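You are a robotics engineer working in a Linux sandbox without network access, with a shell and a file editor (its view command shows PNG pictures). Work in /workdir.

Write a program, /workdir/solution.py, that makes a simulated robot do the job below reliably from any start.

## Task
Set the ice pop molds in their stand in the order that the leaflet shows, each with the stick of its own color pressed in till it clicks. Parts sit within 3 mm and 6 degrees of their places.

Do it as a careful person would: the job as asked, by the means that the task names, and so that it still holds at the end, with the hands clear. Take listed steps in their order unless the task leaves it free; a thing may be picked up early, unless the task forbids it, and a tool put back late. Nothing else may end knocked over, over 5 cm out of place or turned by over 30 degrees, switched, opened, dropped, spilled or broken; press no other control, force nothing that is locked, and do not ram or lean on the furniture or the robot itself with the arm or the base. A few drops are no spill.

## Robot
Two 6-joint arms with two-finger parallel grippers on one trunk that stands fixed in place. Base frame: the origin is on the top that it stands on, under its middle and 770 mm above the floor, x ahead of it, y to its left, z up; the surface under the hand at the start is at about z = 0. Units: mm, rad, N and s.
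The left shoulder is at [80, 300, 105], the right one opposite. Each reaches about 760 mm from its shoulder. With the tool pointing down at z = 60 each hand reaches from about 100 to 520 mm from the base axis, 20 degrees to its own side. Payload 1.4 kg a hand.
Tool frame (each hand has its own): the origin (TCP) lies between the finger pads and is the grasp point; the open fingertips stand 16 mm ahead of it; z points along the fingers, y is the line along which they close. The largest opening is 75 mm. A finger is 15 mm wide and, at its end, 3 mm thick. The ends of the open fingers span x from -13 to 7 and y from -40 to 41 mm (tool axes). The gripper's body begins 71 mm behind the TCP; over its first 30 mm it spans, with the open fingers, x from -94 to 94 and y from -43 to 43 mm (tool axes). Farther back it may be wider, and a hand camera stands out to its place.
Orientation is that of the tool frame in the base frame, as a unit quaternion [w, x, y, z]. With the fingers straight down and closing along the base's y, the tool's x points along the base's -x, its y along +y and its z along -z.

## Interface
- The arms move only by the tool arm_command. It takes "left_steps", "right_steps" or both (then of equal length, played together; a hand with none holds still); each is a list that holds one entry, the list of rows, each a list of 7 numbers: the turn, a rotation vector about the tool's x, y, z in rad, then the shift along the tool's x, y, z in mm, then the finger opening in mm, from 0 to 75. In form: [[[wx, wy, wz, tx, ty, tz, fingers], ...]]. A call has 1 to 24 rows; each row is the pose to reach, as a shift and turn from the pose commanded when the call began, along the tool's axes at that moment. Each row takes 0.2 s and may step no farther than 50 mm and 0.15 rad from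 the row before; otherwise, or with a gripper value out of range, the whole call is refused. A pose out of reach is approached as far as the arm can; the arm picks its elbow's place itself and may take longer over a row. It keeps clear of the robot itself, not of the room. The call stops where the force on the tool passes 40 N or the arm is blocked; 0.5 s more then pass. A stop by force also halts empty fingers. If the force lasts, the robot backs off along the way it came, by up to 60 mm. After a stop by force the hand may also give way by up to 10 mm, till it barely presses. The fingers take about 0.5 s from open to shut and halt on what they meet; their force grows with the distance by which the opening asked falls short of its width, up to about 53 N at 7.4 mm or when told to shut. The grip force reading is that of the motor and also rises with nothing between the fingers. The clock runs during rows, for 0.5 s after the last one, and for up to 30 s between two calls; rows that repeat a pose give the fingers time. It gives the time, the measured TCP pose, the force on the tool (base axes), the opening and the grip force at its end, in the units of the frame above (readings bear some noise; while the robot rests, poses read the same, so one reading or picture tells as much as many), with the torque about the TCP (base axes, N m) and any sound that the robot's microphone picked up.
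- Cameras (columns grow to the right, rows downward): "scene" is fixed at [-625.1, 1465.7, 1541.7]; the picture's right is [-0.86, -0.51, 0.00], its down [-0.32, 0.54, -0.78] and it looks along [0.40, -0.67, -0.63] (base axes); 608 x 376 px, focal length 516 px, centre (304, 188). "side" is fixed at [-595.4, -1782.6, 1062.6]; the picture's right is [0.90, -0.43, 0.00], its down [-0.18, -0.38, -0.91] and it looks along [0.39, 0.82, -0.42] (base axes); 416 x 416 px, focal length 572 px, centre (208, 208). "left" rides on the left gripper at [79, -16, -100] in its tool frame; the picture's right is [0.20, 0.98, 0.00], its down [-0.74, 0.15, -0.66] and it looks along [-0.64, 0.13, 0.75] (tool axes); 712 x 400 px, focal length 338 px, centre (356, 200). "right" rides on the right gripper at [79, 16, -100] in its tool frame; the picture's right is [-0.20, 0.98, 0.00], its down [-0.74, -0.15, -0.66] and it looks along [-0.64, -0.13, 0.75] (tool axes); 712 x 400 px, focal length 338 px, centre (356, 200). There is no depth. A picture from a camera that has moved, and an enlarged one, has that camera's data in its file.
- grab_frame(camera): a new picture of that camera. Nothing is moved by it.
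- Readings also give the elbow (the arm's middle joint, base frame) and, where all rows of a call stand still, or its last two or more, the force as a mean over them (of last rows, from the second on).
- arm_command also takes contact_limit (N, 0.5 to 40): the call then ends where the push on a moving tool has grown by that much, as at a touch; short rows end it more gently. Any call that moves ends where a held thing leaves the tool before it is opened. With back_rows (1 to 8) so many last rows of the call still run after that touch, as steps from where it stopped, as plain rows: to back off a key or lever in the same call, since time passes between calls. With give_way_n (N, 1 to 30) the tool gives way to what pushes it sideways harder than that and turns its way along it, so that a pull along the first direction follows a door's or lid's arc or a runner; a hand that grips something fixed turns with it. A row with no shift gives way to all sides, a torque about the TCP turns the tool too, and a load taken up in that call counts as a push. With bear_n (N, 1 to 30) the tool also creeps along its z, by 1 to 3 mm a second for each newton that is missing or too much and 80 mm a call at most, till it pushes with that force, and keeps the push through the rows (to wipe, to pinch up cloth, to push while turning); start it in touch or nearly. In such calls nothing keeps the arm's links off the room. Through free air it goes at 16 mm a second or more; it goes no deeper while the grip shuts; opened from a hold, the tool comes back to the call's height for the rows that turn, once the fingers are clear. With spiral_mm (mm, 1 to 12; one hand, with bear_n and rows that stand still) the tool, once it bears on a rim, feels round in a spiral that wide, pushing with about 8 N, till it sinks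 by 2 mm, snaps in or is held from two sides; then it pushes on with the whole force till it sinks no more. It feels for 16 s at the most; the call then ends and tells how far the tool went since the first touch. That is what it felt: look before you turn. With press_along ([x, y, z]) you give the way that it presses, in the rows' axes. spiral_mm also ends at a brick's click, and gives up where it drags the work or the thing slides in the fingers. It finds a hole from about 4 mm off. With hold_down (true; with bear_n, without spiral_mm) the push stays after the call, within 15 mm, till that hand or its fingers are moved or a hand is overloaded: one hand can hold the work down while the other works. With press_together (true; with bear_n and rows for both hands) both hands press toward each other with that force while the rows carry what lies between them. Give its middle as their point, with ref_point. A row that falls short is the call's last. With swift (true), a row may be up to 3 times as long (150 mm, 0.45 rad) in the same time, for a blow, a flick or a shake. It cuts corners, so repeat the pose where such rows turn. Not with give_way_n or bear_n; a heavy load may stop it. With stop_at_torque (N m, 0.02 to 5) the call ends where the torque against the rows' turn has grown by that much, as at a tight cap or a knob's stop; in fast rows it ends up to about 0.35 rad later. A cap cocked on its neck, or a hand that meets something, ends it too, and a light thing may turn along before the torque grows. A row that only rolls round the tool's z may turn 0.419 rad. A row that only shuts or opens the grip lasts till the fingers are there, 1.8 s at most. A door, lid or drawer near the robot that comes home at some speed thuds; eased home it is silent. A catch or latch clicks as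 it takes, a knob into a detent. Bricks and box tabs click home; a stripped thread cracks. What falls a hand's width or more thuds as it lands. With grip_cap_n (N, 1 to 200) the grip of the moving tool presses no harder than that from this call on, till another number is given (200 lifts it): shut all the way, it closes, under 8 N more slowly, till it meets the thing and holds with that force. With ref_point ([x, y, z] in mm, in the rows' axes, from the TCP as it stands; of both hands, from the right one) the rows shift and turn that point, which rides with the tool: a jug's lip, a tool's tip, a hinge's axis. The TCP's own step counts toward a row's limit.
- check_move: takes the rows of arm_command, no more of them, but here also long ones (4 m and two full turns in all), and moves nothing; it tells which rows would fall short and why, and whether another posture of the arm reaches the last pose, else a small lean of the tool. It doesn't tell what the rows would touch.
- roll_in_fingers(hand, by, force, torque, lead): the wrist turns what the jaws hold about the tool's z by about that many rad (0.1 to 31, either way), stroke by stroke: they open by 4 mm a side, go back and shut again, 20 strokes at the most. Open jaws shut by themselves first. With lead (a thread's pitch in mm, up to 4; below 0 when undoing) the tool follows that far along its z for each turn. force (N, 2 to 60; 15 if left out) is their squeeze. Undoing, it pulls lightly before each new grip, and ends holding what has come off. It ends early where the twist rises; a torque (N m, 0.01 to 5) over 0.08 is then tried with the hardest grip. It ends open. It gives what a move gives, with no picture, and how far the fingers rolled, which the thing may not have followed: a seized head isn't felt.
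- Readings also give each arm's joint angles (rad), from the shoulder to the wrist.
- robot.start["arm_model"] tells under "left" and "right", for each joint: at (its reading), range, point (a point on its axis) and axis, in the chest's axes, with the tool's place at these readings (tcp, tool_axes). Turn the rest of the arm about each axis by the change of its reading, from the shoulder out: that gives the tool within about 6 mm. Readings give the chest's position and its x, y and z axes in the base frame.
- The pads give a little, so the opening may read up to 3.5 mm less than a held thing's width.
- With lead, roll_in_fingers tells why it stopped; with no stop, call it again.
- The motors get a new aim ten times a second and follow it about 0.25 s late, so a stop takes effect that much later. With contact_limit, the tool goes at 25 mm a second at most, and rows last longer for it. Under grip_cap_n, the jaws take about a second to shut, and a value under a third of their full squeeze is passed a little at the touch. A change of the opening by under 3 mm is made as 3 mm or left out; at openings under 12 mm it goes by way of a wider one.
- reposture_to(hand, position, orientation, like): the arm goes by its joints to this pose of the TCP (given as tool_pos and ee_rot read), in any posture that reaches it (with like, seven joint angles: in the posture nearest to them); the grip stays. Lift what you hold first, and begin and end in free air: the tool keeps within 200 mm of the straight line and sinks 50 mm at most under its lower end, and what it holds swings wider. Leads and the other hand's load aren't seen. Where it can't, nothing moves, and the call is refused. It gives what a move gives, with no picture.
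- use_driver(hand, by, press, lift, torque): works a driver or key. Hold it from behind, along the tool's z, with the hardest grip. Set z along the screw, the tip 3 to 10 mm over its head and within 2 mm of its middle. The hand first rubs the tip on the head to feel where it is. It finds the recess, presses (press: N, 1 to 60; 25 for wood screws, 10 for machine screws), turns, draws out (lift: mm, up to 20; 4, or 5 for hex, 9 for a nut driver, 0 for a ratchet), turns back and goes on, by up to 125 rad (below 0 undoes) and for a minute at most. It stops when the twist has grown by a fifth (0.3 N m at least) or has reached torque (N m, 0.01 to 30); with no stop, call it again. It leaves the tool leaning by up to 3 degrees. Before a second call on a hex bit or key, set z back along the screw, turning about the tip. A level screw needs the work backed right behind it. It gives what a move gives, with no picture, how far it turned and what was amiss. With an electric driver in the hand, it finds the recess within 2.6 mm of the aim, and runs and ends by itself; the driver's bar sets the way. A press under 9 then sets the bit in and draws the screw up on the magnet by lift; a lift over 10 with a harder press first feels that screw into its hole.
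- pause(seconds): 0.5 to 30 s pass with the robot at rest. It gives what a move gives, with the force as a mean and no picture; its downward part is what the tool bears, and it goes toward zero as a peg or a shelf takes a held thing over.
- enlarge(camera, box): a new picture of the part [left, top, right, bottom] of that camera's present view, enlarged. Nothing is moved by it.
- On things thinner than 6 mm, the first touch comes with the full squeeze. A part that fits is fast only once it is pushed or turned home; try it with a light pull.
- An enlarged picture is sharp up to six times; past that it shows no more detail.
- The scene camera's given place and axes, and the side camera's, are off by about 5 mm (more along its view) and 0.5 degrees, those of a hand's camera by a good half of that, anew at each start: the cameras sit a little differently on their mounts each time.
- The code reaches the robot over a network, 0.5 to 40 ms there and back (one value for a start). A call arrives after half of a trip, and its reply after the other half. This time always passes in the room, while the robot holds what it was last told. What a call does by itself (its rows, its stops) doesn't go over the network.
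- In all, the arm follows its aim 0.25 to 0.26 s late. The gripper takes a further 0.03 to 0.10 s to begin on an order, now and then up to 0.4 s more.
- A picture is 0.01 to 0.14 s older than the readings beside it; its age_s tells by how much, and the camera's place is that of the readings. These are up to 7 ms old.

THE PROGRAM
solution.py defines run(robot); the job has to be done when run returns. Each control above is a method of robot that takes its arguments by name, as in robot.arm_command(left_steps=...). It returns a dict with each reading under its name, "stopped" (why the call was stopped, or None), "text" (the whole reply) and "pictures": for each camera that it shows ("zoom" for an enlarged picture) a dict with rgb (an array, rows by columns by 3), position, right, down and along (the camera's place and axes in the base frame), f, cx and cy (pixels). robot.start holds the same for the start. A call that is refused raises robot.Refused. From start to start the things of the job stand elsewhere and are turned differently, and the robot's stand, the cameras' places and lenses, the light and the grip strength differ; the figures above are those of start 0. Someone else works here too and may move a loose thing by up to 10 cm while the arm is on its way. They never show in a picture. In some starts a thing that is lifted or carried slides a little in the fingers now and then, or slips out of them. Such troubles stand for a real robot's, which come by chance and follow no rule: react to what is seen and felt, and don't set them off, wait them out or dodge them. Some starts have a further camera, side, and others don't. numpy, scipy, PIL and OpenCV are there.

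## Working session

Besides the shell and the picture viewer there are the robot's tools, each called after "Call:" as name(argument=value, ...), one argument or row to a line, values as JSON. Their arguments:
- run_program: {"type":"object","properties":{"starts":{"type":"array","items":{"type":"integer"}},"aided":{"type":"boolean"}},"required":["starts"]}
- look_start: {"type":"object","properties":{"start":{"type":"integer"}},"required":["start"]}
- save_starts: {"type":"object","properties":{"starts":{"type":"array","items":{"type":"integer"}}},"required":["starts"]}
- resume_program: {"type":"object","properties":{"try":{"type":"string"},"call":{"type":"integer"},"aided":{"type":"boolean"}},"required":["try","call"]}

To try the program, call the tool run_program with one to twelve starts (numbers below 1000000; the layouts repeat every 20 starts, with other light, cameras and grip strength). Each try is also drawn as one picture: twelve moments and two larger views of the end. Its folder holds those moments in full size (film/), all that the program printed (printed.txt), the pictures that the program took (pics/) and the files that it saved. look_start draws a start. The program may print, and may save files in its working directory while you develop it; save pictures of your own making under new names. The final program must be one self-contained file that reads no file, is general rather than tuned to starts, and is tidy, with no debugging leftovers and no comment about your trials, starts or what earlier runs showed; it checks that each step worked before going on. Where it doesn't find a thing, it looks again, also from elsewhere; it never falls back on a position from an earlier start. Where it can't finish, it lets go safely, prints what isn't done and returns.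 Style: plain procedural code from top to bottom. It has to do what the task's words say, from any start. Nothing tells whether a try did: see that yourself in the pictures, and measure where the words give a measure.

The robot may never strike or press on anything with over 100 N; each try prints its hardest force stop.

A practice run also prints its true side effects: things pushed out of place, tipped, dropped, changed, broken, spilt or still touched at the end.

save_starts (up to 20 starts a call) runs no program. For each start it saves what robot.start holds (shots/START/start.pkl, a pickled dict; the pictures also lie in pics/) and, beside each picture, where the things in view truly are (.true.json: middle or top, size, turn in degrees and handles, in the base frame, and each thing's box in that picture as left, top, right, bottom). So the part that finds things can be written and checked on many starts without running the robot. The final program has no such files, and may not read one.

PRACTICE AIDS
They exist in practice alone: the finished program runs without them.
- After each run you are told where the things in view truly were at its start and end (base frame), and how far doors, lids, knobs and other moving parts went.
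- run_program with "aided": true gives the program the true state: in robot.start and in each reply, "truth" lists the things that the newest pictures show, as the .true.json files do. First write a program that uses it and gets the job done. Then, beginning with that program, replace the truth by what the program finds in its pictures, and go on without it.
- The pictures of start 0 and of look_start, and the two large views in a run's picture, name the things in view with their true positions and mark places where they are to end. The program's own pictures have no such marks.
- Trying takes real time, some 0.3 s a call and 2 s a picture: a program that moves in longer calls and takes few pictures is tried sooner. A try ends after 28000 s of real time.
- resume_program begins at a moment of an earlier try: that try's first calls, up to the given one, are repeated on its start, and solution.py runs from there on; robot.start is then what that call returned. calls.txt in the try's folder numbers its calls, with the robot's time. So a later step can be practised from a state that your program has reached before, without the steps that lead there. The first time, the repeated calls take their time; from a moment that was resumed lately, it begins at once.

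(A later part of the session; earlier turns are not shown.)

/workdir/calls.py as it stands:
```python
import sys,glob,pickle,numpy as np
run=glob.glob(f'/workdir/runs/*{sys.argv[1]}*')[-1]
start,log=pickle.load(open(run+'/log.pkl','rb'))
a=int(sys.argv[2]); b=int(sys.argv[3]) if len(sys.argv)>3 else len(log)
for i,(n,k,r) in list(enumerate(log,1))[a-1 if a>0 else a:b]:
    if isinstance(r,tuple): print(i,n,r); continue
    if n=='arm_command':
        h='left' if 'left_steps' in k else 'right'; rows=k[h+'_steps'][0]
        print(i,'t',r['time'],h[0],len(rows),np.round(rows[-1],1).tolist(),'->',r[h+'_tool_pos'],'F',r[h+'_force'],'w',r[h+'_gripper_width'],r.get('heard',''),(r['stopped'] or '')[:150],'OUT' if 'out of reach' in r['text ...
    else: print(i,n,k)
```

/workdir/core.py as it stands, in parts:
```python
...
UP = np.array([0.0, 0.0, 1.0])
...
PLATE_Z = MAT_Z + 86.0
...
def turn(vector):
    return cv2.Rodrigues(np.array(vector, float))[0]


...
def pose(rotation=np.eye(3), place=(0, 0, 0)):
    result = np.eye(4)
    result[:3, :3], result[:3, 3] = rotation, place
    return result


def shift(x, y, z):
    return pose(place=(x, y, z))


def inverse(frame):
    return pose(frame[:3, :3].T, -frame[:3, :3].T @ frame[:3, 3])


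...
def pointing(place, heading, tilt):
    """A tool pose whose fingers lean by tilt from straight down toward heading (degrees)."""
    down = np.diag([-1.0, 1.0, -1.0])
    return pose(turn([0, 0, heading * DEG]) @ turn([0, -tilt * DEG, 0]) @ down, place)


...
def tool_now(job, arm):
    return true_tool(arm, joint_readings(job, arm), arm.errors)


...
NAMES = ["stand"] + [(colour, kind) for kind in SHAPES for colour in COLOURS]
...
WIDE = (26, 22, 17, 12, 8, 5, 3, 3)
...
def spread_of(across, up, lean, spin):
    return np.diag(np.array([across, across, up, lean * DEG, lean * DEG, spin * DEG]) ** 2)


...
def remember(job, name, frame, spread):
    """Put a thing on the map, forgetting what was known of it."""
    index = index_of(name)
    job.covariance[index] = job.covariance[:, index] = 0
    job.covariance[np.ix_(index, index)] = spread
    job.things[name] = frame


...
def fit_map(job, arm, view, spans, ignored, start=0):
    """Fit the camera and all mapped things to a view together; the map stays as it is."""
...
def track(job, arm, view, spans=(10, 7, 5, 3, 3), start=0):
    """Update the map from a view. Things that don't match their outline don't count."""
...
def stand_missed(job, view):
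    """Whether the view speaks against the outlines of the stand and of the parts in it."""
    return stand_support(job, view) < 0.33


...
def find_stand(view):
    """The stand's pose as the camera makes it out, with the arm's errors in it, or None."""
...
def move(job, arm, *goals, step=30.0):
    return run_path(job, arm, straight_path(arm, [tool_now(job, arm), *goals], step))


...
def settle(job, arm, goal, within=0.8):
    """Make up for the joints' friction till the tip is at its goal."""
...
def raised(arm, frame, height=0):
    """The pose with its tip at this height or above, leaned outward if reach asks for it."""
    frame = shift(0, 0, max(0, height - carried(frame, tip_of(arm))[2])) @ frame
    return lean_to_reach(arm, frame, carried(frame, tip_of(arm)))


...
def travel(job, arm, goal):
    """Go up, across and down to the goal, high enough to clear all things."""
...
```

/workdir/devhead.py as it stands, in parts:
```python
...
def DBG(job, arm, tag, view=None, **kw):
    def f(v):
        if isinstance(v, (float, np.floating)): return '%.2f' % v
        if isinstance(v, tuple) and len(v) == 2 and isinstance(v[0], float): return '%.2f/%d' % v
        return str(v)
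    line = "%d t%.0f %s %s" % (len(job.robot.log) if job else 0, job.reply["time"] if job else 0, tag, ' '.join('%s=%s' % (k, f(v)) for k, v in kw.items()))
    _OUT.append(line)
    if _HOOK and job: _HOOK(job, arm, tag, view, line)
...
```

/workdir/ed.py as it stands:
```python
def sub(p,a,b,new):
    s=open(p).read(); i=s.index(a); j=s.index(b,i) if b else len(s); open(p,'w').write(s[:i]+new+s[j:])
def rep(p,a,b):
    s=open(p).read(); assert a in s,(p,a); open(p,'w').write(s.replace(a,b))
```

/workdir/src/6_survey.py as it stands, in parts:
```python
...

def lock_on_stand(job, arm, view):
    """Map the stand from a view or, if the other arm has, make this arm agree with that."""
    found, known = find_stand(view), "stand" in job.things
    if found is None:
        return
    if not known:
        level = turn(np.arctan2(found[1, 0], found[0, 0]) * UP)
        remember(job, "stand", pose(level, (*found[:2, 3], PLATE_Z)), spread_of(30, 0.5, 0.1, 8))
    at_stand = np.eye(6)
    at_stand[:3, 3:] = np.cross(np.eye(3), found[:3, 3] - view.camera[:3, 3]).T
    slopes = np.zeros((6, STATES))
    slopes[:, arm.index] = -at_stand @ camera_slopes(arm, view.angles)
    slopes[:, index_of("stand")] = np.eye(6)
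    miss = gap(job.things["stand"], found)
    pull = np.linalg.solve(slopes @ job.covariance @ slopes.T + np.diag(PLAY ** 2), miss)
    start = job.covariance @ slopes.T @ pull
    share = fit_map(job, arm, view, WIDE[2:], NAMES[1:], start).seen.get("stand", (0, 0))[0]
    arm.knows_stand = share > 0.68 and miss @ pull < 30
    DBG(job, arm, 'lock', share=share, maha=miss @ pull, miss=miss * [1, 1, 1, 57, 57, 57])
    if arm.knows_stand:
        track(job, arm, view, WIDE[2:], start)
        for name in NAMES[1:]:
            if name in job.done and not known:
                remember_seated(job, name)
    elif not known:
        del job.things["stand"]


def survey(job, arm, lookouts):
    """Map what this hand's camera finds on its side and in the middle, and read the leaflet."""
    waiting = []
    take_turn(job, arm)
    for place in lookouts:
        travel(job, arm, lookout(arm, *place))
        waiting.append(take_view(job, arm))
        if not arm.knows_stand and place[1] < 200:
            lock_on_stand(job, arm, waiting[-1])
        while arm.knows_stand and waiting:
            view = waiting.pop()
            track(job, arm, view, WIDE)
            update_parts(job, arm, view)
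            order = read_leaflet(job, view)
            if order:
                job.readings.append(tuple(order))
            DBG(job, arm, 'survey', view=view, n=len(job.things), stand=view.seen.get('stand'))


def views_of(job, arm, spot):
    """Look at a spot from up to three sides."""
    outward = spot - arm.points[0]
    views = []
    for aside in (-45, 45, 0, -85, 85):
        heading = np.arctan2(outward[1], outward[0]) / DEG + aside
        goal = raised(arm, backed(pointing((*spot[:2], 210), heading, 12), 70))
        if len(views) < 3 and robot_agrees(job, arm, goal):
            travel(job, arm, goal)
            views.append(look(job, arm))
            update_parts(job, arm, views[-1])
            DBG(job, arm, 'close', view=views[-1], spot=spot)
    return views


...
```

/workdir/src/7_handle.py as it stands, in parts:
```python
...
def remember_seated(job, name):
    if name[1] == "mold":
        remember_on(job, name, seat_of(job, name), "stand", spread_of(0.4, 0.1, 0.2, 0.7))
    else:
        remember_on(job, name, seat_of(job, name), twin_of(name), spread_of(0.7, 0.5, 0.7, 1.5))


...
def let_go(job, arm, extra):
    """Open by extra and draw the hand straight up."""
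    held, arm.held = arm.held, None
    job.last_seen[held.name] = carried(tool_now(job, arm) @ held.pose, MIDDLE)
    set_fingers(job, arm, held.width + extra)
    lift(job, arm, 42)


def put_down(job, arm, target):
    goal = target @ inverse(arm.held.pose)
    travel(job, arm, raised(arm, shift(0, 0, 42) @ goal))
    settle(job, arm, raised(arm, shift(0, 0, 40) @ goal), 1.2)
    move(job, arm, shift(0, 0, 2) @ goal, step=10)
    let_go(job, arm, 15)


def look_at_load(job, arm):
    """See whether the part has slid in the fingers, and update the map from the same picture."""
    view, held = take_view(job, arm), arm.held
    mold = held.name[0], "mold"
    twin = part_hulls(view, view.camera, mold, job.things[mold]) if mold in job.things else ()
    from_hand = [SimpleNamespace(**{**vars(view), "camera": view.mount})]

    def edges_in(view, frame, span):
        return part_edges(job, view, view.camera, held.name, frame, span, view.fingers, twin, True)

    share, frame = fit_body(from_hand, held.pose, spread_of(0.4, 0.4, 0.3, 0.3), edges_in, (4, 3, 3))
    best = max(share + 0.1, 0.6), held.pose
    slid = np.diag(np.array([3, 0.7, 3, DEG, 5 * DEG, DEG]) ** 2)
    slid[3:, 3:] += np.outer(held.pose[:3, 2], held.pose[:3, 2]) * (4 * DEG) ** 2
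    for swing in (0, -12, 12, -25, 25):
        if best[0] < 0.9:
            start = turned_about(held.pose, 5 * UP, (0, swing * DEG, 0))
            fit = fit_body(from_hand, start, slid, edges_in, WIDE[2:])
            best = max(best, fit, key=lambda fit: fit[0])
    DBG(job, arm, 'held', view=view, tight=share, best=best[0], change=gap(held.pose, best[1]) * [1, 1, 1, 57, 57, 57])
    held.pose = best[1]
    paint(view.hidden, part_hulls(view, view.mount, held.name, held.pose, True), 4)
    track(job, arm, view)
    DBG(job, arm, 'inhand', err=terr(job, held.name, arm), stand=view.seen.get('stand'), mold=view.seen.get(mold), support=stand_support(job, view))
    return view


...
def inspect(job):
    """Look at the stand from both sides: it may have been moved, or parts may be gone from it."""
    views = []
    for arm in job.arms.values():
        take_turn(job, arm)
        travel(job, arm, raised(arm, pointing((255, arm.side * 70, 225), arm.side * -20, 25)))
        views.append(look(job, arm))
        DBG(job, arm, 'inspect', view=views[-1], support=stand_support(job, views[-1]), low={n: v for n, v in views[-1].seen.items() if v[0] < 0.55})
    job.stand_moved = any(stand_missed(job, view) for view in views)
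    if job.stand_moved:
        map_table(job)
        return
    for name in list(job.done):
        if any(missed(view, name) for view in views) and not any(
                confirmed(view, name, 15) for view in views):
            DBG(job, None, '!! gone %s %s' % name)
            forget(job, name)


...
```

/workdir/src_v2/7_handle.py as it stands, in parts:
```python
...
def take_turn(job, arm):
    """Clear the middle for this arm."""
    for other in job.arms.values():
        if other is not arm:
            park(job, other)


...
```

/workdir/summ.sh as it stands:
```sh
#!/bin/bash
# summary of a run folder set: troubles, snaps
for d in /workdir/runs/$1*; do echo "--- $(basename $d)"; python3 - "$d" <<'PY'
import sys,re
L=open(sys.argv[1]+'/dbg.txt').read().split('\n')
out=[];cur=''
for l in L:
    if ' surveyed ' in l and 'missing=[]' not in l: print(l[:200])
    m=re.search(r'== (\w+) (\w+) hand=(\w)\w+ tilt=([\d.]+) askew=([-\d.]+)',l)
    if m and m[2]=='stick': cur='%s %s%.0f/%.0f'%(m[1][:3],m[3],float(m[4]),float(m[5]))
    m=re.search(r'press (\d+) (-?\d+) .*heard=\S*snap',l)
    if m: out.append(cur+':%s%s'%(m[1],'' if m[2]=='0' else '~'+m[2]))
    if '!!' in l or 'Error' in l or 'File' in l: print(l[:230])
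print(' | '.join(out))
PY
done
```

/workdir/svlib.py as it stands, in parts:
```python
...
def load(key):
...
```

```bash
cd /workdir; ./summ.sh 037 | cut -c1-190
```

```text
--- 037_start15
27 t42 !! FAKE green mold d=[ 5.5 -5.8  0. ]
32 t47 !! seat_part (('green', 'mold'),): something is not where it was stop=None truth=([237.0, 230.0, 53.0], -90.0, 0, [9.0, 97.0])
103 t126 !! seat_part (('red', 'mold'),): it slipped out of the fingers stop=stopped in row 4 (left hand): the held thing left the tool; the comman truth=([312.0, 229.0, 53.0], -91.0, 1, [9.
135 t160 !! FAKE pink mold d=[-16.5  36.4   0. ]
139 t164 !! seat_part (('pink', 'mold'),): something is not where it was stop=None truth=([393.0, 380.0, 53.0], -90.0, 0, [9.0, 97.0])
182 t212 !! FAKE blue mold d=[-99.3 -11.7   0. ]
186 t216 !! seat_part (('blue', 'mold'),): something is not where it was stop=None truth=([393.0, 230.0, 53.0], -90.0, 0, [9.0, 97.0])
209 t239 !! FAKE teal mold d=[35.4 18.5  0. ]
213 t243 !! seat_part (('teal', 'mold'),): something is not where it was stop=None truth=([315.0, 380.0, 53.0], -90.0, 0, [9.0, 97.0])
294 t344 !! FAKE yellow stick d=[-11.2 -38.4   0. ]
298 t348 !! seat_part (('yellow', 'stick'),): something is not where it was stop=None truth=([316.0, -210.0, 66.0], -90.0, 1, [13.0, 119.0])
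332 t387 !! FAKE stand d=[ 4.1  3.2  0.   0.  -0.  -4.9] done=11
384 t440 !! seat_part (('green', 'stick'),): it does not click stop=None truth=([352.0, -91.0, 101.0], -97.0, 0, [48.0, 154.0])
453 t547 surveyed missing=[('green', 'stick')] readings=13 kinds=1
462 t563 !! FAKE stand d=[ 50.3 -15.5   0.    0.   -0.    1.3] done=11
472 t576 !! seat_part (('teal', 'stick'),): the stand is not where it was stop=None truth=([299.0, 72.0, 184.0], -89.0, 4, [129.0, 239.0])
547 t700 surveyed missing=[('green', 'stick'), ('teal', 'stick'), ('blue', 'stick'), ('purple', 'stick'), ('pink', 'stick')] readings=15 kinds=1
547 t700 !! inspect : the stand can't be found stop=None truth=()
652 t821 !! FAKE blue stick d=[4.1 6.9 0. ]
656 t826 !! seat_part (('blue', 'stick'),): something is not where it was stop=None truth=([316.0, -360.0, 66.0], -90.0, 1, [13.0, 119.0])
red r35/15:16 | ora r32/0:22 | yel r25/0:16 | blu r25/15:22~6 | pur r25/0:22~2 | gre r20/0:22~4 | tea r32/15:22
--- 037_start16
27 t42 !! FAKE green mold d=[ -7.6 -12.9   0. ]
32 t47 !! seat_part (('green', 'mold'),): something is not where it was stop=None truth=([237.0, 230.0, 53.0], -90.0, 0, [9.0, 97.0])
54 t72 !! FAKE yellow mold d=[-2.9 -7.5  0. ]
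58 t76 !! seat_part (('yellow', 'mold'),): something is not where it was stop=None truth=([393.0, 305.0, 53.0], -90.0, 0, [9.0, 97.0])
80 t99 !! FAKE stand d=[ 15.8 -19.4   0.   -0.    0.   -4.6] done=2
94 t116 !! seat_part (('orange', 'mold'),): the stand is not where it was stop=None truth=([328.0, 30.0, 162.0], -94.0, 1, [118.0, 207.0])
263 t317 !! FAKE red stick d=[-6.2  5.1  0. ]
268 t324 !! seat_part (('red', 'stick'),): something is not where it was stop=None truth=([237.0, -360.0, 66.0], -90.0, 0, [13.0, 119.0])
423 t506 !! FAKE blue stick d=[-12.8 -21.5   0. ]
427 t511 !! seat_part (('blue', 'stick'),): something is not where it was stop=None truth=([316.0, -360.0, 66.0], -90.0, 1, [13.0, 119.0])
495 t591 !! FAKE pink stick d=[10.5 22.7  0. ]
499 t594 !! seat_part (('pink', 'stick'),): something is not where it was stop=None truth=([237.0, -285.0, 66.0], -90.0, 0, [13.0, 119.0])
red r35/15:22 | ora r32/0:22~1 | yel r25/0:16 | gre r20/0:16 | tea r32/15:22 | blu r25/15:22 | pur r25/0:22 | pin r20/0:22
--- 037_start17
27 t42 !! FAKE stand d=[-4.5 -3.4  0.   0.  -0.   1.4] done=0
38 t58 !! seat_part (('green', 'mold'),): the stand is not where it was stop=None truth=([298.0, -81.0, 153.0], -89.0, 9, [104.0, 201.0])
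66 t102 !! FAKE yellow mold d=[-38.8   9.6   0. ]
71 t107 !! seat_part (('yellow', 'mold'),): something is not where it was stop=None truth=([393.0, 305.0, 53.0], -90.0, 0, [9.0, 97.0])
88 t132 !! FAKE orange mold d=[12.7 37.9  0. ]
93 t137 !! seat_part (('orange', 'mold'),): something is not where it was stop=None truth=([237.0, 380.0, 53.0], -90.0, 0, [9.0, 97.0])
110 t162 !! FAKE red mold d=[14.6 -3.6  0. ]
115 t167 !! seat_part (('red', 'mold'),): something is not where it was stop=None truth=([315.0, 230.0, 53.0], -90.0, 0, [9.0, 97.0])
157 t207 !! seat_part (('red', 'mold'),): it does not go in stop=None truth=([347.0, 108.0, 164.0], -89.0, 1, [120.0, 209.0])
190 t254 !! seat_part (('pink', 'mold'),): something is not where it was stop=None truth=([393.0, 380.0, 53.0], -90.0, 0, [9.0, 97.0])
246 t325 !! FAKE blue mold d=[-0.  8.  0.]
251 t330 !! seat_part (('blue', 'mold'),): something is not where it was stop=None truth=([393.0, 230.0, 53.0], -90.0, 0, [9.0, 97.0])
282 t360 !! seat_part (('teal', 'mold'),): something is not where it was stop=None truth=([315.0, 380.0, 53.0], -90.0, 0, [9.0, 97.0])
398 t488 !! FAKE stand d=[12.9  3.5  0.   0.   0.  -2.1] done=8
412 t505 !! seat_part (('red', 'stick'),): the stand is not where it was stop=None truth=([323.0, 93.0, 179.0], -91.0, 6, [123.0, 235.0])
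489 t630 surveyed missing=[('red', 'stick'), ('orange', 'stick'), ('yellow', 'stick'), ('green', 'stick'), ('teal', 'stick'), ('blue', 'stick'), ('purple', 'stick'), ('pink', 'stick')] readi
489 t630 !! inspect : the stand can't be found stop=None truth=()
594 t753 !! FAKE green stick d=[-7.9 -0.9  0. ]
598 t756 !! seat_part (('green', 'stick'),): something is not where it was stop=None truth=([392.0, -360.0, 66.0], -90.0, 1, [13.0, 119.0])
637 t802 !! FAKE teal stick d=[2.5 7.6 0. ]
641 t807 !! seat_part (('teal', 'stick'),): something is not where it was stop=None truth=([236.0, -210.0, 66.0], -90.0, 1, [13.0, 119.0])
680 t849 !! FAKE stand d=[22.2  3.8  0.   0.  -0.  -6.3] done=12
692 t864 !! seat_part (('blue', 'stick'),): the stand is not where it was stop=None truth=([272.0, 39.0, 184.0], -97.0, 3, [129.0, 239.0])
835 t1070 !! FAKE pink stick d=[-15.4  19.7   0. ]
839 t1073 !! seat_part (('pink', 'stick'),): something is not where it was stop=None truth=([237.0, -285.0, 66.0], -90.0, 0, [13.0, 119.0])
ora r30/0:22~2 | gre r20/0:22~2 | tea r30/15:22~-1 | blu r22/15:22 | pur r20/0:22 | pin r20/0:16 | red r35/15:22
--- 037_start18
27 t42 !! FAKE green mold d=[ 10.3 -22.8   0. ]
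32 t48 !! seat_part (('green', 'mold'),): something is not where it was stop=None truth=([237.0, 230.0, 53.0], -90.0, 0, [9.0, 97.0])
56 t73 !! FAKE yellow mold d=[ 8.  -0.5  0. ]
60 t78 !! seat_part (('yellow', 'mold'),): something is not where it was stop=None truth=([393.0, 305.0, 53.0], -90.0, 0, [9.0, 97.0])
86 t104 !! FAKE stand d=[-0.1  4.   0.   0.   0.  -0.6] done=2
151 t174 !! FAKE purple mold d=[-0.6  8.   0. ]
155 t179 !! seat_part (('purple', 'mold'),): something is not where it was stop=None truth=([237.0, 305.0, 53.0], -90.0, 0, [9.0, 97.0])
162 t184 !! seat_part (('purple', 'mold'),): something is not where it was stop=None truth=([237.0, 305.0, 53.0], -90.0, 0, [9.0, 97.0])
193 t219 !! seat_part (('red', 'mold'),): no grip suits it stop=None truth=([355.0, 110.0, 61.0], -90.0, 0, [17.0, 105.0])
196 t225 !! FAKE stand d=[ 50.2 -13.3   0.   -0.   -0.    4.5] done=5
209 t240 !! seat_part (('blue', 'mold'),): the stand is not where it was stop=None truth=([297.0, 30.0, 164.0], -86.0, 2, [119.0, 208.0])
250 t301 surveyed missing=[('red', 'mold'), ('pink', 'stick')] readings=9 kinds=1
331 t389 !! FAKE teal mold d=[-39.8  -4.2   0. ]
335 t393 !! seat_part (('teal', 'mold'),): something is not where it was stop=None truth=([315.0, 380.0, 53.0], -90.0, 0, [9.0, 97.0])
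392 t458 !! FAKE orange stick d=[-10.7 -10.5   0. ]
396 t463 !! seat_part (('orange', 'stick'),): something is not where it was stop=None truth=([393.0, -285.0, 66.0], -90.0, 0, [13.0, 119.0])
441 t514 !! FAKE yellow stick d=[-14.5  -3.8   0. ]
445 t518 !! seat_part (('yellow', 'stick'),): something is not where it was stop=None truth=([316.0, -210.0, 66.0], -90.0, 1, [13.0, 119.0])
511 t601 !! FAKE teal stick d=[ 10.  -11.2   0. ]
515 t604 !! seat_part (('teal', 'stick'),): something is not where it was stop=None truth=([236.0, -210.0, 66.0], -90.0, 1, [13.0, 119.0])
580 t688 !! FAKE stand d=[21.9 -7.7  0.   0.  -0.  -5.8] done=14
591 t701 !! seat_part (('purple', 'stick'),): the stand is not where it was stop=None truth=([268.0, -26.0, 187.0], -96.0, 3, [132.0, 241.0])
632 t763 surveyed missing=[('purple', 'stick')] readings=14 kinds=1
659 t798 !! seat_part (('purple', 'stick'),): no grip suits it stop=None truth=([265.0, -147.0, 29.0], 40.0, 107, [-2.0, 60.0])
2960 t847 !! seat_part (('purple', 'stick'),): no grip suits it stop=None truth=([265.0, -147.0, 29.0], 40.0, 107, [-2.0, 60.0])
red r35/15:22~1 | ora r30/0:22 | yel r22/0:22 | gre r20/0:22 | tea r30/15:22 | blu r22/15:22
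```

```bash
cd /workdir && python3 - <<'E'
import json,glob
names={}
for f in glob.glob('shots/*/pics/*.true.json'):
    d=json.load(open(f))
    t=d if isinstance(d,list) else d.get('things',d)
    for x in t: names[x['name']]=names.get(x['name'],0)+1
print(names)
E
sed -n '/^4[6-9][0-9] /p;/^5[0-9][0-9] /p;/^6[0-1][0-9] /p' runs/037_start15/dbg.txt | cut -c1-170 | head -60; grep -h ' stand score' runs/037_start15/dbg.txt | tr '\n' ' '
```

```text
{'red ice pop mold': 80, 'orange ice pop mold': 80, 'yellow ice pop mold': 80, 'green ice pop mold': 80, 'teal ice pop mold': 80, 'blue ice pop mold': 80, 'purple ice pop mold': 80, 'pink ice pop mold': 80, 'red ice pop stick': 80, 'orange ice pop stick': 80, 'yellow ice pop stick': 80, 'green ice pop stick': 80, 'teal ice pop stick': 80, 'blue ice pop stick': 80, 'purple ice pop stick': 80, 'pink ice pop stick': 80}
462 t563 close spot=[352.5 -95.6 116.7]
462 t563 free share=0.94 overlap=0.74 views=3 pose=[351.8 -93.3 148.8] r[ -2.5   3.7 175.7] mid=[353.2 -95.6  95.9] lean=2.91 truth=([354.0, -90.0, 98.0], -94.0, 3, [43.0
462 t563 rival share=0.18 overlap=0.30 lean=56.96
462 t563 !! FAKE stand d=[ 50.3 -15.5   0.    0.   -0.    1.3] done=11
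464 t563 == teal stick hand=right tilt=30.00 askew=15.00 width=21.78 height=8 flip=0.00 cost=17.00
466 t568 check seen=0.92/86 err=[-4.4 -4.8  0.2 -0.8]
468 t569 check seen=0.91/96 err=[-3.5 -4.4  0.2 -0.6]
472 t576 held tight=0.99 best=1.09 change=[0. 0. 0. 0. 0. 0.]
472 t576 inhand err=[-1.8 -4.5  0.1 -0.4] stand=0.02/95 mold=0.00/21 support=0.11
472 t576 !! seat_part (('teal', 'stick'),): the stand is not where it was stop=None truth=([299.0, 72.0, 184.0], -89.0, 4, [129.0, 239.0])
483 t592 inspect support=0.13 low={('teal', 'mold'): (np.float64(0.0), 27), ('blue', 'mold'): (np.float64(0.0), 22), ('red', 'stick'): (np.float64(0.13043478260869565), 2
486 t598 inspect support=0.11 low={('pink', 'mold'): (np.float64(0.0), 11), ('purple', 'mold'): (np.float64(0.0), 20), ('blue', 'mold'): (np.float64(0.0), 22), ('yellow',
499 t616 lock share=0.88 maha=0.06 miss=[ 0.   0.  -0.8 -0.1 -0.4 -0. ]
499 t616 survey n=12 stand=0.90/144
499 t616 survey n=12 stand=0.82/62
499 t616 survey n=12 stand=0.85/33
499 t616 survey n=12 stand=0.47/30
499 t616 survey n=12 stand=0.78/49
499 t616 survey n=12 stand=0.58/33
547 t700 surveyed missing=[('green', 'stick'), ('teal', 'stick'), ('blue', 'stick'), ('purple', 'stick'), ('pink', 'stick')] readings=15 kinds=1
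547 t700 !! inspect : the stand can't be found stop=None truth=()
552 t706 inspect support=0.79 low={('green', 'mold'): (np.float64(0.14285714285714285), 21)}
555 t712 inspect support=0.76 low={('green', 'mold'): (np.float64(0.11538461538461539), 26)}
559 t716 search truth=([316.0, -360.0, 66.0], -90.0, 1, [13.0, 119.0])
562 t718 close spot=[293.8 482.7  50. ]
565 t723 close spot=[293.8 482.7  50. ]
568 t725 close spot=[293.8 482.7  50. ]
571 t729 search truth=([316.0, -360.0, 66.0], -90.0, 1, [13.0, 119.0])
574 t731 close spot=[225.5 483.1  50. ]
577 t735 close spot=[225.5 483.1  50. ]
580 t738 close spot=[225.5 483.1  50. ]
583 t741 search truth=([316.0, -360.0, 66.0], -90.0, 1, [13.0, 119.0])
586 t744 search truth=([316.0, -360.0, 66.0], -90.0, 1, [13.0, 119.0])
589 t746 search truth=([316.0, -360.0, 66.0], -90.0, 1, [13.0, 119.0])
592 t749 close spot=[262.5  42.1  50. ]
595 t753 close spot=[262.5  42.1  50. ]
598 t756 close spot=[262.5  42.1  50. ]
598 t756 free share=0.17 overlap=0.45 views=2 pose=[270.1  30.3  11. ] r[-52.7 107.6 123.4] mid=[288.7 -19.4   9.2] lean=88.02 truth=([316.0, -360.0, 66.0], -90.0, 1, [13
598 t756 rival share=0.00 overlap=0.33 lean=112.09
601 t759 search truth=([316.0, -360.0, 66.0], -90.0, 1, [13.0, 119.0])
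604 t762 search truth=([316.0, -360.0, 66.0], -90.0, 1, [13.0, 119.0])
607 t765 search truth=([316.0, -360.0, 66.0], -90.0, 1, [13.0, 119.0])
611 t774 close spot=[ 336.9 -480.5   50. ]
614 t778 close spot=[ 336.9 -480.5   50. ]
617 t781 close spot=[ 336.9 -480.5   50. ]
0 t0 stand score=82.60 0 t0 stand score=63.60 0 t0 stand score=25 0 t0 stand score=37.65 0 t0 stand score=25 0 t0 stand score=25 0 t0 stand score=25 0 t0 stand score=25 0 t0 stand score=25 0 t0 stand score=35.40 0 t0 stand score=25 0 t0 stand score=36.72 0 t0 stand score=25 0 t0 stand score=25 0 t0 stand score=25 0 t0 stand score=25 0 t0 stand score=25 0 t0 stand score=25 0 t0 stand score=25 0 t0 stand score=25 
```

```bash
cd /workdir && python3 calls.py 037_start18 588 604 | cut -c1-200; sed -n '/^58[0-9] /p;/^59[0-9] /p' runs/037_start18/dbg.txt | cut -c1-200
```

```text
588 t 695.9 r 1 [0, 0, 0, 0, 0, 0, 0] -> [388.2, -209.1, 109.2] F [0.9, 0.9, 1.2] w 21.0   
589 t 697.2 r 4 [0.0, -0.0, -0.0, -19.5, 0.8, -37.2, 0.0] -> [386.7, -209.5, 147.8] F [-3.7, -1.2, -3.6] w 21.0   
590 t 700.6 r 13 [-0.0, -0.0, 0.1, 86.4, 182.3, -127.5, 0.0] -> [261.1, -22.5, 230.5] F [0.5, 1.0, 1.3] w 21.0   
591 grab_frame {'camera': 'right'}
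592 t 701.8 r 2 [-0.0, -0.0, 0.0, -2.6, 0.7, -3.4, 0.0] -> [261.7, -22.2, 230.6] F [-0.8, 0.8, 0.2] w 21.0   
593 t 705.1 r 13 [0.0, 0.0, -0.1, -106.6, -172.7, 127.2, 0.0] -> [386.5, -210.6, 151.2] F [0.1, 0.7, 0.3] w 21.0   
594 t 705.9 r 1 [0.0, 0.0, -0.0, -0.5, 1.2, 2.6, 0.0] -> [387.1, -210.1, 150.5] F [-3.0, -1.0, -1.5] w 21.0   
595 t 706.6 r 1 [0.0, -0.0, 0.0, -0.4, 0.6, 1.7, 0.0] -> [388.5, -208.8, 148.2] F [-1.0, -0.7, -1.1] w 21.0   
596 t 708.0 r 4 [-0.0, -0.0, 0.0, 17.3, -1.3, 32.7, 0.0] -> [387.0, -209.6, 137.4] F [-3.5, 0.1, 14.6] w 21.0   
597 t 708.9 r 1 [0.0, 0.0, 0.0, 0.0, 0.0, 0.0, 37.0] -> [402.1, -208.7, 129.2] F [-0.9, -0.3, 5.1] w 37.2   
598 t 710.2 r 4 [0.0, -0.0, -0.0, -22.4, 1.2, -35.5, 37.0] -> [392.7, -209.9, 153.3] F [-1.6, 0.0, -0.9] w 37.2   
599 t 711.4 r 3 [0.0, -0.0, -0.0, -14.2, 0.6, -26.4, 37.0] -> [392.6, -209.7, 184.4] F [-1.3, -0.4, -1.5] w 37.2   
600 t 712.5 r 1 [0, 0, 0, 0, 0, 0, 75] -> [393.4, -209.5, 184.4] F [-0.9, -0.1, -1.0] w 75.0   
601 t 714.7 r 8 [0.0, 0.1, -0.0, 72.9, -122.9, -58.2, 75.0] -> [296.9, -328.3, 197.0] F [1.6, -1.6, 3.0] w 75.0   
602 t 717.5 l 11 [0.1, -0.1, 0.3, 40.2, -247.2, -36.3, 58.0] -> [257.5, 66.0, 225.9] F [-1.1, 1.5, -0.6] w 57.9   
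603 grab_frame {'camera': 'left'}
604 t 720.6 l 11 [-0.1, 0.1, -0.3, 42.0, 248.8, -1.5, 58.0] -> [292.9, 313.5, 197.8] F [-1.8, 0.4, -2.9] w 57.9   
580 t688 seated seen=0.78/55 err=[-3.3  4.7 -0.6 -0.6]
580 t688 !! FAKE stand d=[21.9 -7.7  0.   0.  -0.  -5.8] done=14
582 t688 == purple stick hand=right tilt=25.00 askew=0.00 width=22.00 height=8 flip=0.00 cost=5.00
584 t692 check seen=0.94/78 err=[-4.4  4.5 -0.1 -0.4]
586 t694 check seen=0.92/91 err=[-4.4  4.5 -0.1 -0.3]
591 t701 held tight=0.90 best=1.00 change=[0. 0. 0. 0. 0. 0.]
591 t701 inhand err=[-2.7  6.6 -1.2 -0.8] stand=0.11/110 mold=0.00/22 support=0.12
591 t701 !! seat_part (('purple', 'stick'),): the stand is not where it was stop=None truth=([268.0, -26.0, 187.0], -96.0, 3, [132.0, 241.0])
```

```bash
cd /workdir && export OMP_NUM_THREADS=1 OPENBLAS_NUM_THREADS=1 && cat > /tmp/e.py <<'E'
from ed import *
p='src/6_survey.py'
rep(p,'''    found, known = find_stand(view), "stand" in job.things
    if found is None:
        return
    if not known:
        level = turn(np.arctan2(found[1, 0], found[0, 0]) * UP)
        remember(job, "stand", pose(level, (*found[:2, 3], PLATE_Z)), spread_of(30, 0.5, 0.1, 8))
''','''    found, known = find_stand(view), "stand" in job.things
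    if found is None and not known:
        return
    if found is None:
        found = job.things["stand"]
    elif not known:
        level = turn(np.arctan2(found[1, 0], found[0, 0]) * UP)
        remember_stand(job, pose(level, (*found[:2, 3], PLATE_Z)))
''')
sub(p,'    share = fit_map(job, arm, view, WIDE[2:]','def survey(','''    share, count = fit_map(job, arm, view, WIDE[2:], NAMES[1:], start).seen.get("stand", (0, 0))
    arm.knows_stand = share > 0.68 and count > 80 and miss @ pull < 30
    DBG(job, arm, 'lock', share=share, count=count, maha=miss @ pull, miss=miss * [1, 1, 1, 57, 57, 57])
    if arm.knows_stand:
        track(job, arm, view, WIDE[2:], start)
    elif not known:
        job.things = {}


''')
rep(p,'def lock_on_stand(','''def remember_stand(job, frame):
    """Map the stand roughly, with the parts that are seated in it."""
    remember(job, "stand", frame, spread_of(20, 0.5, 0.1, 5))
    for name in NAMES[1:]:
        if name in job.done:
            remember_seated(job, name)


def lock_on_stand(''')
p='src/7_handle.py'
rep(p,'''    views = []
    for arm in job.arms.values():
        take_turn(job, arm)
        travel(job, arm, raised(arm, pointing((255''','''    views = []
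    if job.stand_moved and "stand" in job.things:
        remember_stand(job, job.things["stand"])
    for arm in job.arms.values():
        take_turn(job, arm)
        travel(job, arm, raised(arm, pointing((255''')
rep(p,'''    job.stand_moved = any(stand_missed(job, view) for view in views)
''','''    job.stand_moved = "stand" not in job.things or any(stand_missed(job, view) for view in views)
''')
sub(p,'def put_down(','def look_at_load(','''def put_down(job, arm, target):
    """Set the held part down; if it meets an edge on the way, try a little to the side."""
    goal = target @ inverse(arm.held.pose)
    travel(job, arm, raised(arm, shift(0, 0, 42) @ goal))
    for aside in (0, 1.5, -1.5, 3, -3):
        aim = shift(*(aside * target[:3, 0])) @ goal
        settle(job, arm, raised(arm, shift(0, 0, 38) @ aim))
        move(job, arm, shift(0, 0, 2) @ aim, step=10)
        DBG(job, arm, 'put', aside=aside, left=tool_now(job, arm)[2, 3] - goal[2, 3])
        if tool_now(job, arm)[2, 3] < goal[2, 3] + 14:
            break
    let_go(job, arm, 15)


''')
E
python3 /tmp/e.py; ./mkdrop.sh 0.3 "stick" 3
```

```text
(no output)
```

Call:
run_program(
  starts=[19,1,2],
  aided=true,
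)

```text
start 19: the program ran to its end; ended at 1752 s after 1563 calls; force stops 0; side effects: none; picture: runs/038_start19/film.png
truly, at the start (base frame, mm): red ice pop mold middle [315.0, 230.0, 53.0], turned -90.0 degrees; orange ice pop mold middle [237.0, 380.0, 53.0], turned -90.0 degrees; yellow ice pop mold middle [393.0, 305.0, 53.0], turned -90.0 degrees; green ice pop mold middle [237.0, 230.0, 53.0], turned -90.0 degrees; teal ice pop mold middle [315.0, 380.0, 53.0], turned -90.0 degrees; blue ice pop mold middle [393.0, 230.0, 53.0], turned -90.0 degrees; purple ice pop mold middle [237.0, 305.0, 53.0], turned -90.0 degrees; pink ice pop mold middle [393.0, 380.0, 53.0], turned -90.0 degrees; red ice pop stick middle [237.0, -360.0, 66.0], turned -90.0 degrees; orange ice pop stick middle [392.0, -285.0, 66.0], turned -90.0 degrees; yellow ice pop stick middle [316.0, -210.0, 66.0], turned -90.0 degrees; green ice pop stick middle [392.0, -360.0, 66.0], turned -90.0 degrees; teal ice pop stick middle [236.0, -210.0, 66.0], turned -90.0 degrees; blue ice pop stick middle [316.0, -360.0, 66.0], turned -90.0 degrees; purple ice pop stick middle [392.0, -210.0, 66.0], turned -90.0 degrees; pink ice pop stick middle [237.0, -285.0, 66.0], turned -90.0 degrees
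truly, at the end (base frame, mm): red ice pop mold middle [354.0, 109.0, 61.0], turned -90.0 degrees; orange ice pop mold middle [354.0, 42.0, 61.0], turned -90.0 degrees; yellow ice pop mold middle [354.0, -24.0, 61.0], turned -90.0 degrees; green ice pop mold middle [354.0, -89.0, 61.0], turned -90.0 degrees; teal ice pop mold middle [294.0, 109.0, 61.0], turned -91.0 degrees; purple ice pop mold middle [295.0, -24.0, 61.0], turned -91.0 degrees; pink ice pop mold middle [295.0, -89.0, 61.0], turned -90.0 degrees; red ice pop stick middle [320.0, -683.0, 20.0], turned -22.0 degrees; orange ice pop stick middle [354.0, 43.0, 96.0], turned -89.0 degrees; yellow ice pop stick middle [354.0, -24.0, 97.0], turned -90.0 degrees; green ice pop stick middle [362.0, -248.0, 39.0], turned 95.0 degrees; teal ice pop stick middle [294.0, 108.0, 97.0], turned -89.0 degrees; blue ice pop stick middle [294.0, 42.0, 97.0], turned -87.0 degrees; purple ice pop stick middle [295.0, -24.0, 97.0], turned 88.0 degrees; pink ice pop stick middle [71.0, -165.0, 20.0], turned 117.0 degrees; water glass middle [445.0, -560.0, 60.0], turned 90.0 degrees
Not done: purple mold, red stick, green stick, purple stick, pink stick

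start 1: the program ran to its end; ended at 1406 s after 2005 calls; force stops 0; side effects: none; picture: runs/038_start1/film.png
truly, at the start (base frame, mm): red ice pop mold middle [315.0, 230.0, 53.0], turned -90.0 degrees; orange ice pop mold middle [237.0, 380.0, 53.0], turned -90.0 degrees; yellow ice pop mold middle [393.0, 305.0, 53.0], turned -90.0 degrees; green ice pop mold middle [237.0, 230.0, 53.0], turned -90.0 degrees; teal ice pop mold middle [315.0, 380.0, 53.0], turned -90.0 degrees; blue ice pop mold middle [393.0, 230.0, 53.0], turned -90.0 degrees; purple ice pop mold middle [237.0, 305.0, 53.0], turned -90.0 degrees; pink ice pop mold middle [393.0, 380.0, 53.0], turned -90.0 degrees; red ice pop stick middle [237.0, -360.0, 66.0], turned -90.0 degrees; orange ice pop stick middle [393.0, -285.0, 66.0], turned -90.0 degrees; yellow ice pop stick middle [316.0, -210.0, 66.0], turned -90.0 degrees; green ice pop stick middle [392.0, -360.0, 66.0], turned -90.0 degrees; teal ice pop stick middle [236.0, -210.0, 66.0], turned -90.0 degrees; blue ice pop stick middle [316.0, -360.0, 66.0], turned -90.0 degrees; purple ice pop stick middle [392.0, -210.0, 66.0], turned -90.0 degrees; pink ice pop stick middle [237.0, -285.0, 66.0], turned -90.0 degrees
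truly, at the end (base frame, mm): red ice pop mold middle [354.0, 109.0, 61.0], turned -90.0 degrees; orange ice pop mold middle [354.0, 43.0, 61.0], turned -90.0 degrees; yellow ice pop mold middle [355.0, -23.0, 61.0], turned -90.0 degrees; green ice pop mold middle [356.0, -89.0, 61.0], turned -90.0 degrees; teal ice pop mold middle [295.0, 110.0, 61.0], turned -90.0 degrees; blue ice pop mold middle [294.0, 43.0, 61.0], turned -90.0 degrees; purple ice pop mold middle [296.0, -24.0, 61.0], turned -90.0 degrees; pink ice pop mold middle [295.0, -89.0, 61.0], turned -90.0 degrees; red ice pop stick middle [323.0, -154.0, 39.0], turned 19.0 degrees; orange ice pop stick middle [355.0, 44.0, 97.0], turned -91.0 degrees; yellow ice pop stick middle [355.0, -22.0, 97.0], turned -90.0 degrees; green ice pop stick middle [356.0, -88.0, 97.0], turned -89.0 degrees; teal ice pop stick middle [295.0, 110.0, 97.0], turned -91.0 degrees; blue ice pop stick middle [294.0, 44.0, 96.0], turned -90.0 degrees; purple ice pop stick middle [296.0, -24.0, 102.0], turned 85.0 degrees; pink ice pop stick middle [295.0, -88.0, 97.0], turned -90.0 degrees
Not done: purple mold, red stick, purple stick

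start 2: the program ran to its end; ended at 1071 s after 887 calls; force stops 0; side effects: none; picture: runs/038_start2/film.png
truly, at the start (base frame, mm): red ice pop mold middle [315.0, 230.0, 53.0], turned -90.0 degrees; orange ice pop mold middle [237.0, 380.0, 53.0], turned -90.0 degrees; yellow ice pop mold middle [393.0, 305.0, 53.0], turned -90.0 degrees; green ice pop mold middle [237.0, 230.0, 53.0], turned -90.0 degrees; teal ice pop mold middle [315.0, 380.0, 53.0], turned -90.0 degrees; blue ice pop mold middle [393.0, 230.0, 53.0], turned -90.0 degrees; purple ice pop mold middle [237.0, 305.0, 53.0], turned -90.0 degrees; pink ice pop mold middle [393.0, 380.0, 53.0], turned -90.0 degrees; red ice pop stick middle [237.0, -360.0, 66.0], turned -90.0 degrees; orange ice pop stick middle [392.0, -285.0, 66.0], turned -90.0 degrees; yellow ice pop stick middle [316.0, -210.0, 66.0], turned -90.0 degrees; green ice pop stick middle [392.0, -360.0, 66.0], turned -90.0 degrees; teal ice pop stick middle [236.0, -210.0, 66.0], turned -90.0 degrees; blue ice pop stick middle [316.0, -360.0, 66.0], turned -90.0 degrees; purple ice pop stick middle [392.0, -210.0, 66.0], turned -90.0 degrees; pink ice pop stick middle [237.0, -285.0, 66.0], turned -90.0 degrees
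truly, at the end (base frame, mm): red ice pop mold middle [354.0, 109.0, 61.0], turned -90.0 degrees; orange ice pop mold middle [354.0, 43.0, 61.0], turned -90.0 degrees; yellow ice pop mold middle [355.0, -23.0, 61.0], turned -90.0 degrees; green ice pop mold middle [354.0, -88.0, 61.0], turned -90.0 degrees; teal ice pop mold middle [295.0, 109.0, 61.0], turned -89.0 degrees; blue ice pop mold middle [294.0, 44.0, 61.0], turned -90.0 degrees; purple ice pop mold middle [294.0, -22.0, 61.0], turned -90.0 degrees; pink ice pop mold middle [294.0, -88.0, 61.0], turned -90.0 degrees; red ice pop stick middle [354.0, 109.0, 96.0], turned -91.0 degrees; orange ice pop stick middle [354.0, 43.0, 96.0], turned -89.0 degrees; yellow ice pop stick middle [340.0, -311.0, 37.0], turned 57.0 degrees; green ice pop stick middle [354.0, -87.0, 97.0], turned -89.0 degrees; teal ice pop stick middle [295.0, 109.0, 97.0], turned -88.0 degrees; blue ice pop stick middle [294.0, 44.0, 96.0], turned -91.0 degrees; purple ice pop stick middle [294.0, -22.0, 96.0], turned -90.0 degrees; pink ice pop stick middle [294.0, -87.0, 97.0], turned -91.0 degrees
Not done: teal mold, yellow stick, teal stick
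```

```bash
cd /workdir; ./summ.sh 038 | cut -c1-250
```

```text
--- 038_start1
213 t244 !! DROP red stick k=9 n=21 at=[264.9, -163.5, 236.5] truth=([323.0, -154.0, 39.0], 19.0, 114, [-7.0, 85.0])
214 t245 !! seat_part (('red', 'stick'),): it slipped out of the fingers stop=None truth=([323.0, -154.0, 39.0], 19.0, 114, [-7.0, 85.0])
302 t336 !! search (('red', 'stick'),): it can't be found stop=None truth=([323.0, -154.0, 39.0], 19.0, 114, [-7.0, 85.0])
392 t429 !! search (('red', 'stick'),): it can't be found stop=None truth=([323.0, -154.0, 39.0], 19.0, 114, [-7.0, 85.0])
405 t442 !! DROP orange stick k=4 n=17 at=[376.6, -229.9, 234.6] truth=([393.0, -306.0, 83.0], -93.0, 27, [24.0, 143.0])
406 t442 !! seat_part (('orange', 'stick'),): it slipped out of the fingers stop=None truth=([393.0, -306.0, 83.0], -93.0, 27, [24.0, 143.0])
425 t465 !! seat_part (('orange', 'stick'),): no grip suits it stop=None truth=([393.0, -306.0, 83.0], -93.0, 27, [24.0, 143.0])
439 t485 !! DROP yellow stick k=1 n=12 at=[315.0, -209.4, 208.4] truth=([315.0, -210.0, 66.0], -90.0, 0, [13.0, 119.0])
440 t486 !! seat_part (('yellow', 'stick'),): it slipped out of the fingers stop=None truth=([315.0, -210.0, 66.0], -90.0, 0, [13.0, 119.0])
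534 t601 !! seat_part (('teal', 'stick'),): something is not where it was stop=None truth=([238.0, -210.0, 66.0], -90.0, 0, [13.0, 119.0])
611 t694 !! DROP purple stick k=12 n=13 at=[248.9, -22.0, 228.0] truth=([147.0, -20.0, 20.0], -94.0, 107, [-11.0, 51.0])
612 t695 !! seat_part (('purple', 'stick'),): it slipped out of the fingers stop=None truth=([147.0, -20.0, 20.0], -94.0, 107, [-11.0, 51.0])
1118 t722 !! turning purple stick hand=left tilt=100.00 cost=640 target=[208.7 151.8  14. ] r[-81.6  81.6  60.4] tool=[208.7  71.3  45.8] r[123.7 123.7  -7.6]
1533 t802 !! turning purple stick hand=left tilt=110.00 cost=630 target=[225.3 207.6  14. ] r[-106.   -61.2  -78.4] tool=[184.4 136.9  45.8] r[-154.5  -89.2   -4. ]
1703 t1051 !! search (('purple', 'mold'),): it can't be found stop=None truth=([296.0, -24.0, 61.0], -90.0, 0, [17.0, 105.0])
1813 t1181 !! search (('purple', 'mold'),): it can't be found stop=None truth=([296.0, -24.0, 61.0], -90.0, 0, [17.0, 105.0])
1951 t1335 !! search (('purple', 'mold'),): it can't be found stop=None truth=([296.0, -24.0, 61.0], -90.0, 0, [17.0, 105.0])
1972 t1358 !! seat_part (('red', 'stick'),): no grip suits it stop=None truth=([323.0, -154.0, 39.0], 19.0, 114, [-7.0, 85.0])
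yel r25/0:16 | gre r20/0:16 | tea r32/15:10 | blu r25/15:22 | pin r20/0:16 | ora r25/15:22
--- 038_start19
208 t241 !! DROP red stick k=5 n=21 at=[248.2, -278.2, 230.5] truth=([320.0, -683.0, 20.0], -22.0, 107, [-11.0, 51.0])
209 t242 !! seat_part (('red', 'stick'),): it slipped out of the fingers stop=None truth=([320.0, -683.0, 20.0], -22.0, 107, [-11.0, 51.0])
288 t319 !! search (('red', 'stick'),): it can't be found stop=None truth=([320.0, -683.0, 20.0], -22.0, 107, [-11.0, 51.0])
369 t399 !! search (('red', 'stick'),): it can't be found stop=None truth=([320.0, -683.0, 20.0], -22.0, 107, [-11.0, 51.0])
443 t488 !! DROP green stick k=5 n=14 at=[356.4, -253.9, 208.3] truth=([362.0, -248.0, 39.0], 95.0, 114, [-7.0, 85.0])
444 t489 !! seat_part (('green', 'stick'),): it slipped out of the fingers stop=None truth=([362.0, -248.0, 39.0], 95.0, 114, [-7.0, 85.0])
523 t565 !! search (('green', 'stick'),): it can't be found stop=None truth=([362.0, -248.0, 39.0], 95.0, 114, [-7.0, 85.0])
604 t644 !! search (('green', 'stick'),): it can't be found stop=None truth=([362.0, -248.0, 39.0], 95.0, 114, [-7.0, 85.0])
684 t740 !! DROP purple stick k=9 n=12 at=[245.8, -46.9, 225.0] truth=([215.0, -56.0, 29.0], -62.0, 108, [-3.0, 61.0])
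685 t741 !! seat_part (('purple', 'stick'),): it slipped out of the fingers stop=None truth=([215.0, -56.0, 29.0], -62.0, 108, [-3.0, 61.0])
844 t944 !! search (('purple', 'mold'),): it can't be found stop=None truth=([295.0, -24.0, 61.0], -91.0, 0, [17.0, 105.0])
953 t1077 !! search (('purple', 'mold'),): it can't be found stop=None truth=([295.0, -24.0, 61.0], -91.0, 0, [17.0, 105.0])
967 t1092 !! DROP pink stick k=10 n=11 at=[247.6, -97.5, 224.7] truth=([71.0, -165.0, 20.0], 117.0, 107, [-11.0, 51.0])
968 t1092 !! seat_part (('pink', 'stick'),): it slipped out of the fingers stop=None truth=([71.0, -165.0, 20.0], 117.0, 107, [-11.0, 51.0])
1065 t1199 !! search (('pink', 'stick'),): it can't be found stop=None truth=([71.0, -165.0, 20.0], 117.0, 107, [-11.0, 51.0])
1175 t1326 !! search (('pink', 'stick'),): it can't be found stop=None truth=([71.0, -165.0, 20.0], 117.0, 107, [-11.0, 51.0])
1288 t1463 !! search (('purple', 'mold'),): it can't be found stop=None truth=([295.0, -24.0, 61.0], -91.0, 0, [17.0, 105.0])
1369 t1543 !! search (('red', 'stick'),): it can't be found stop=None truth=([320.0, -683.0, 20.0], -22.0, 107, [-11.0, 51.0])
1450 t1622 !! search (('green', 'stick'),): it can't be found stop=None truth=([362.0, -248.0, 39.0], 95.0, 114, [-7.0, 85.0])
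1560 t1748 !! search (('pink', 'stick'),): it can't be found stop=None truth=([71.0, -165.0, 20.0], 117.0, 107, [-11.0, 51.0])
ora r32/0:22~2 | yel r25/0:22 | tea r32/15:22~2 | blu r25/15:22~4
--- 038_start2
229 t278 !! DROP orange stick k=2 n=16 at=[389.7, -287.5, 232.4] truth=([394.0, -285.0, 66.0], -90.0, 2, [12.0, 120.0])
230 t278 !! seat_part (('orange', 'stick'),): it slipped out of the fingers stop=None truth=([394.0, -285.0, 66.0], -90.0, 2, [12.0, 120.0])
288 t347 !! DROP yellow stick k=4 n=12 at=[316.2, -160.0, 224.1] truth=([340.0, -313.0, 39.0], 58.0, 118, [-6.0, 84.0])
289 t347 !! seat_part (('yellow', 'stick'),): it slipped out of the fingers stop=None truth=([340.0, -313.0, 39.0], 58.0, 118, [-6.0, 84.0])
308 t369 !! seat_part (('yellow', 'stick'),): no grip suits it stop=None truth=([340.0, -313.0, 39.0], 58.0, 118, [-6.0, 84.0])
391 t468 !! seat_part (('teal', 'stick'),): it does not click stop=None truth=([289.0, 108.0, 101.0], -90.0, 2, [48.0, 155.0])
514 t621 !! search (('teal', 'mold'),): it can't be found stop=None truth=([294.0, 109.0, 61.0], -90.0, 0, [17.0, 105.0])
615 t739 !! search (('teal', 'mold'),): it can't be found stop=None truth=([294.0, 109.0, 61.0], -90.0, 0, [17.0, 105.0])
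641 t765 !! seat_part (('blue', 'stick'),): it is not seen at its seat stop=None truth=([294.0, 43.0, 126.0], -90.0, 2, [72.0, 180.0])
734 t882 !! DROP pink stick k=1 n=11 at=[236.0, -288.9, 203.8] truth=([237.0, -285.0, 66.0], -90.0, 1, [13.0, 119.0])
735 t883 !! seat_part (('pink', 'stick'),): it slipped out of the fingers stop=None truth=([237.0, -284.0, 66.0], -90.0, 0, [13.0, 119.0])
882 t1064 !! search (('teal', 'mold'),): it can't be found stop=None truth=([295.0, 109.0, 61.0], -89.0, 0, [17.0, 105.0])
884 t1066 !! seat_part (('yellow', 'stick'),): no grip suits it stop=None truth=([340.0, -311.0, 37.0], 57.0, 115, [-7.0, 82.0])
red r38/15:22 | ora r28/15:22~2 | gre r22/0:22~2 | blu l28/0:22 | pur r28/0:16 | pin r22/0:22
```

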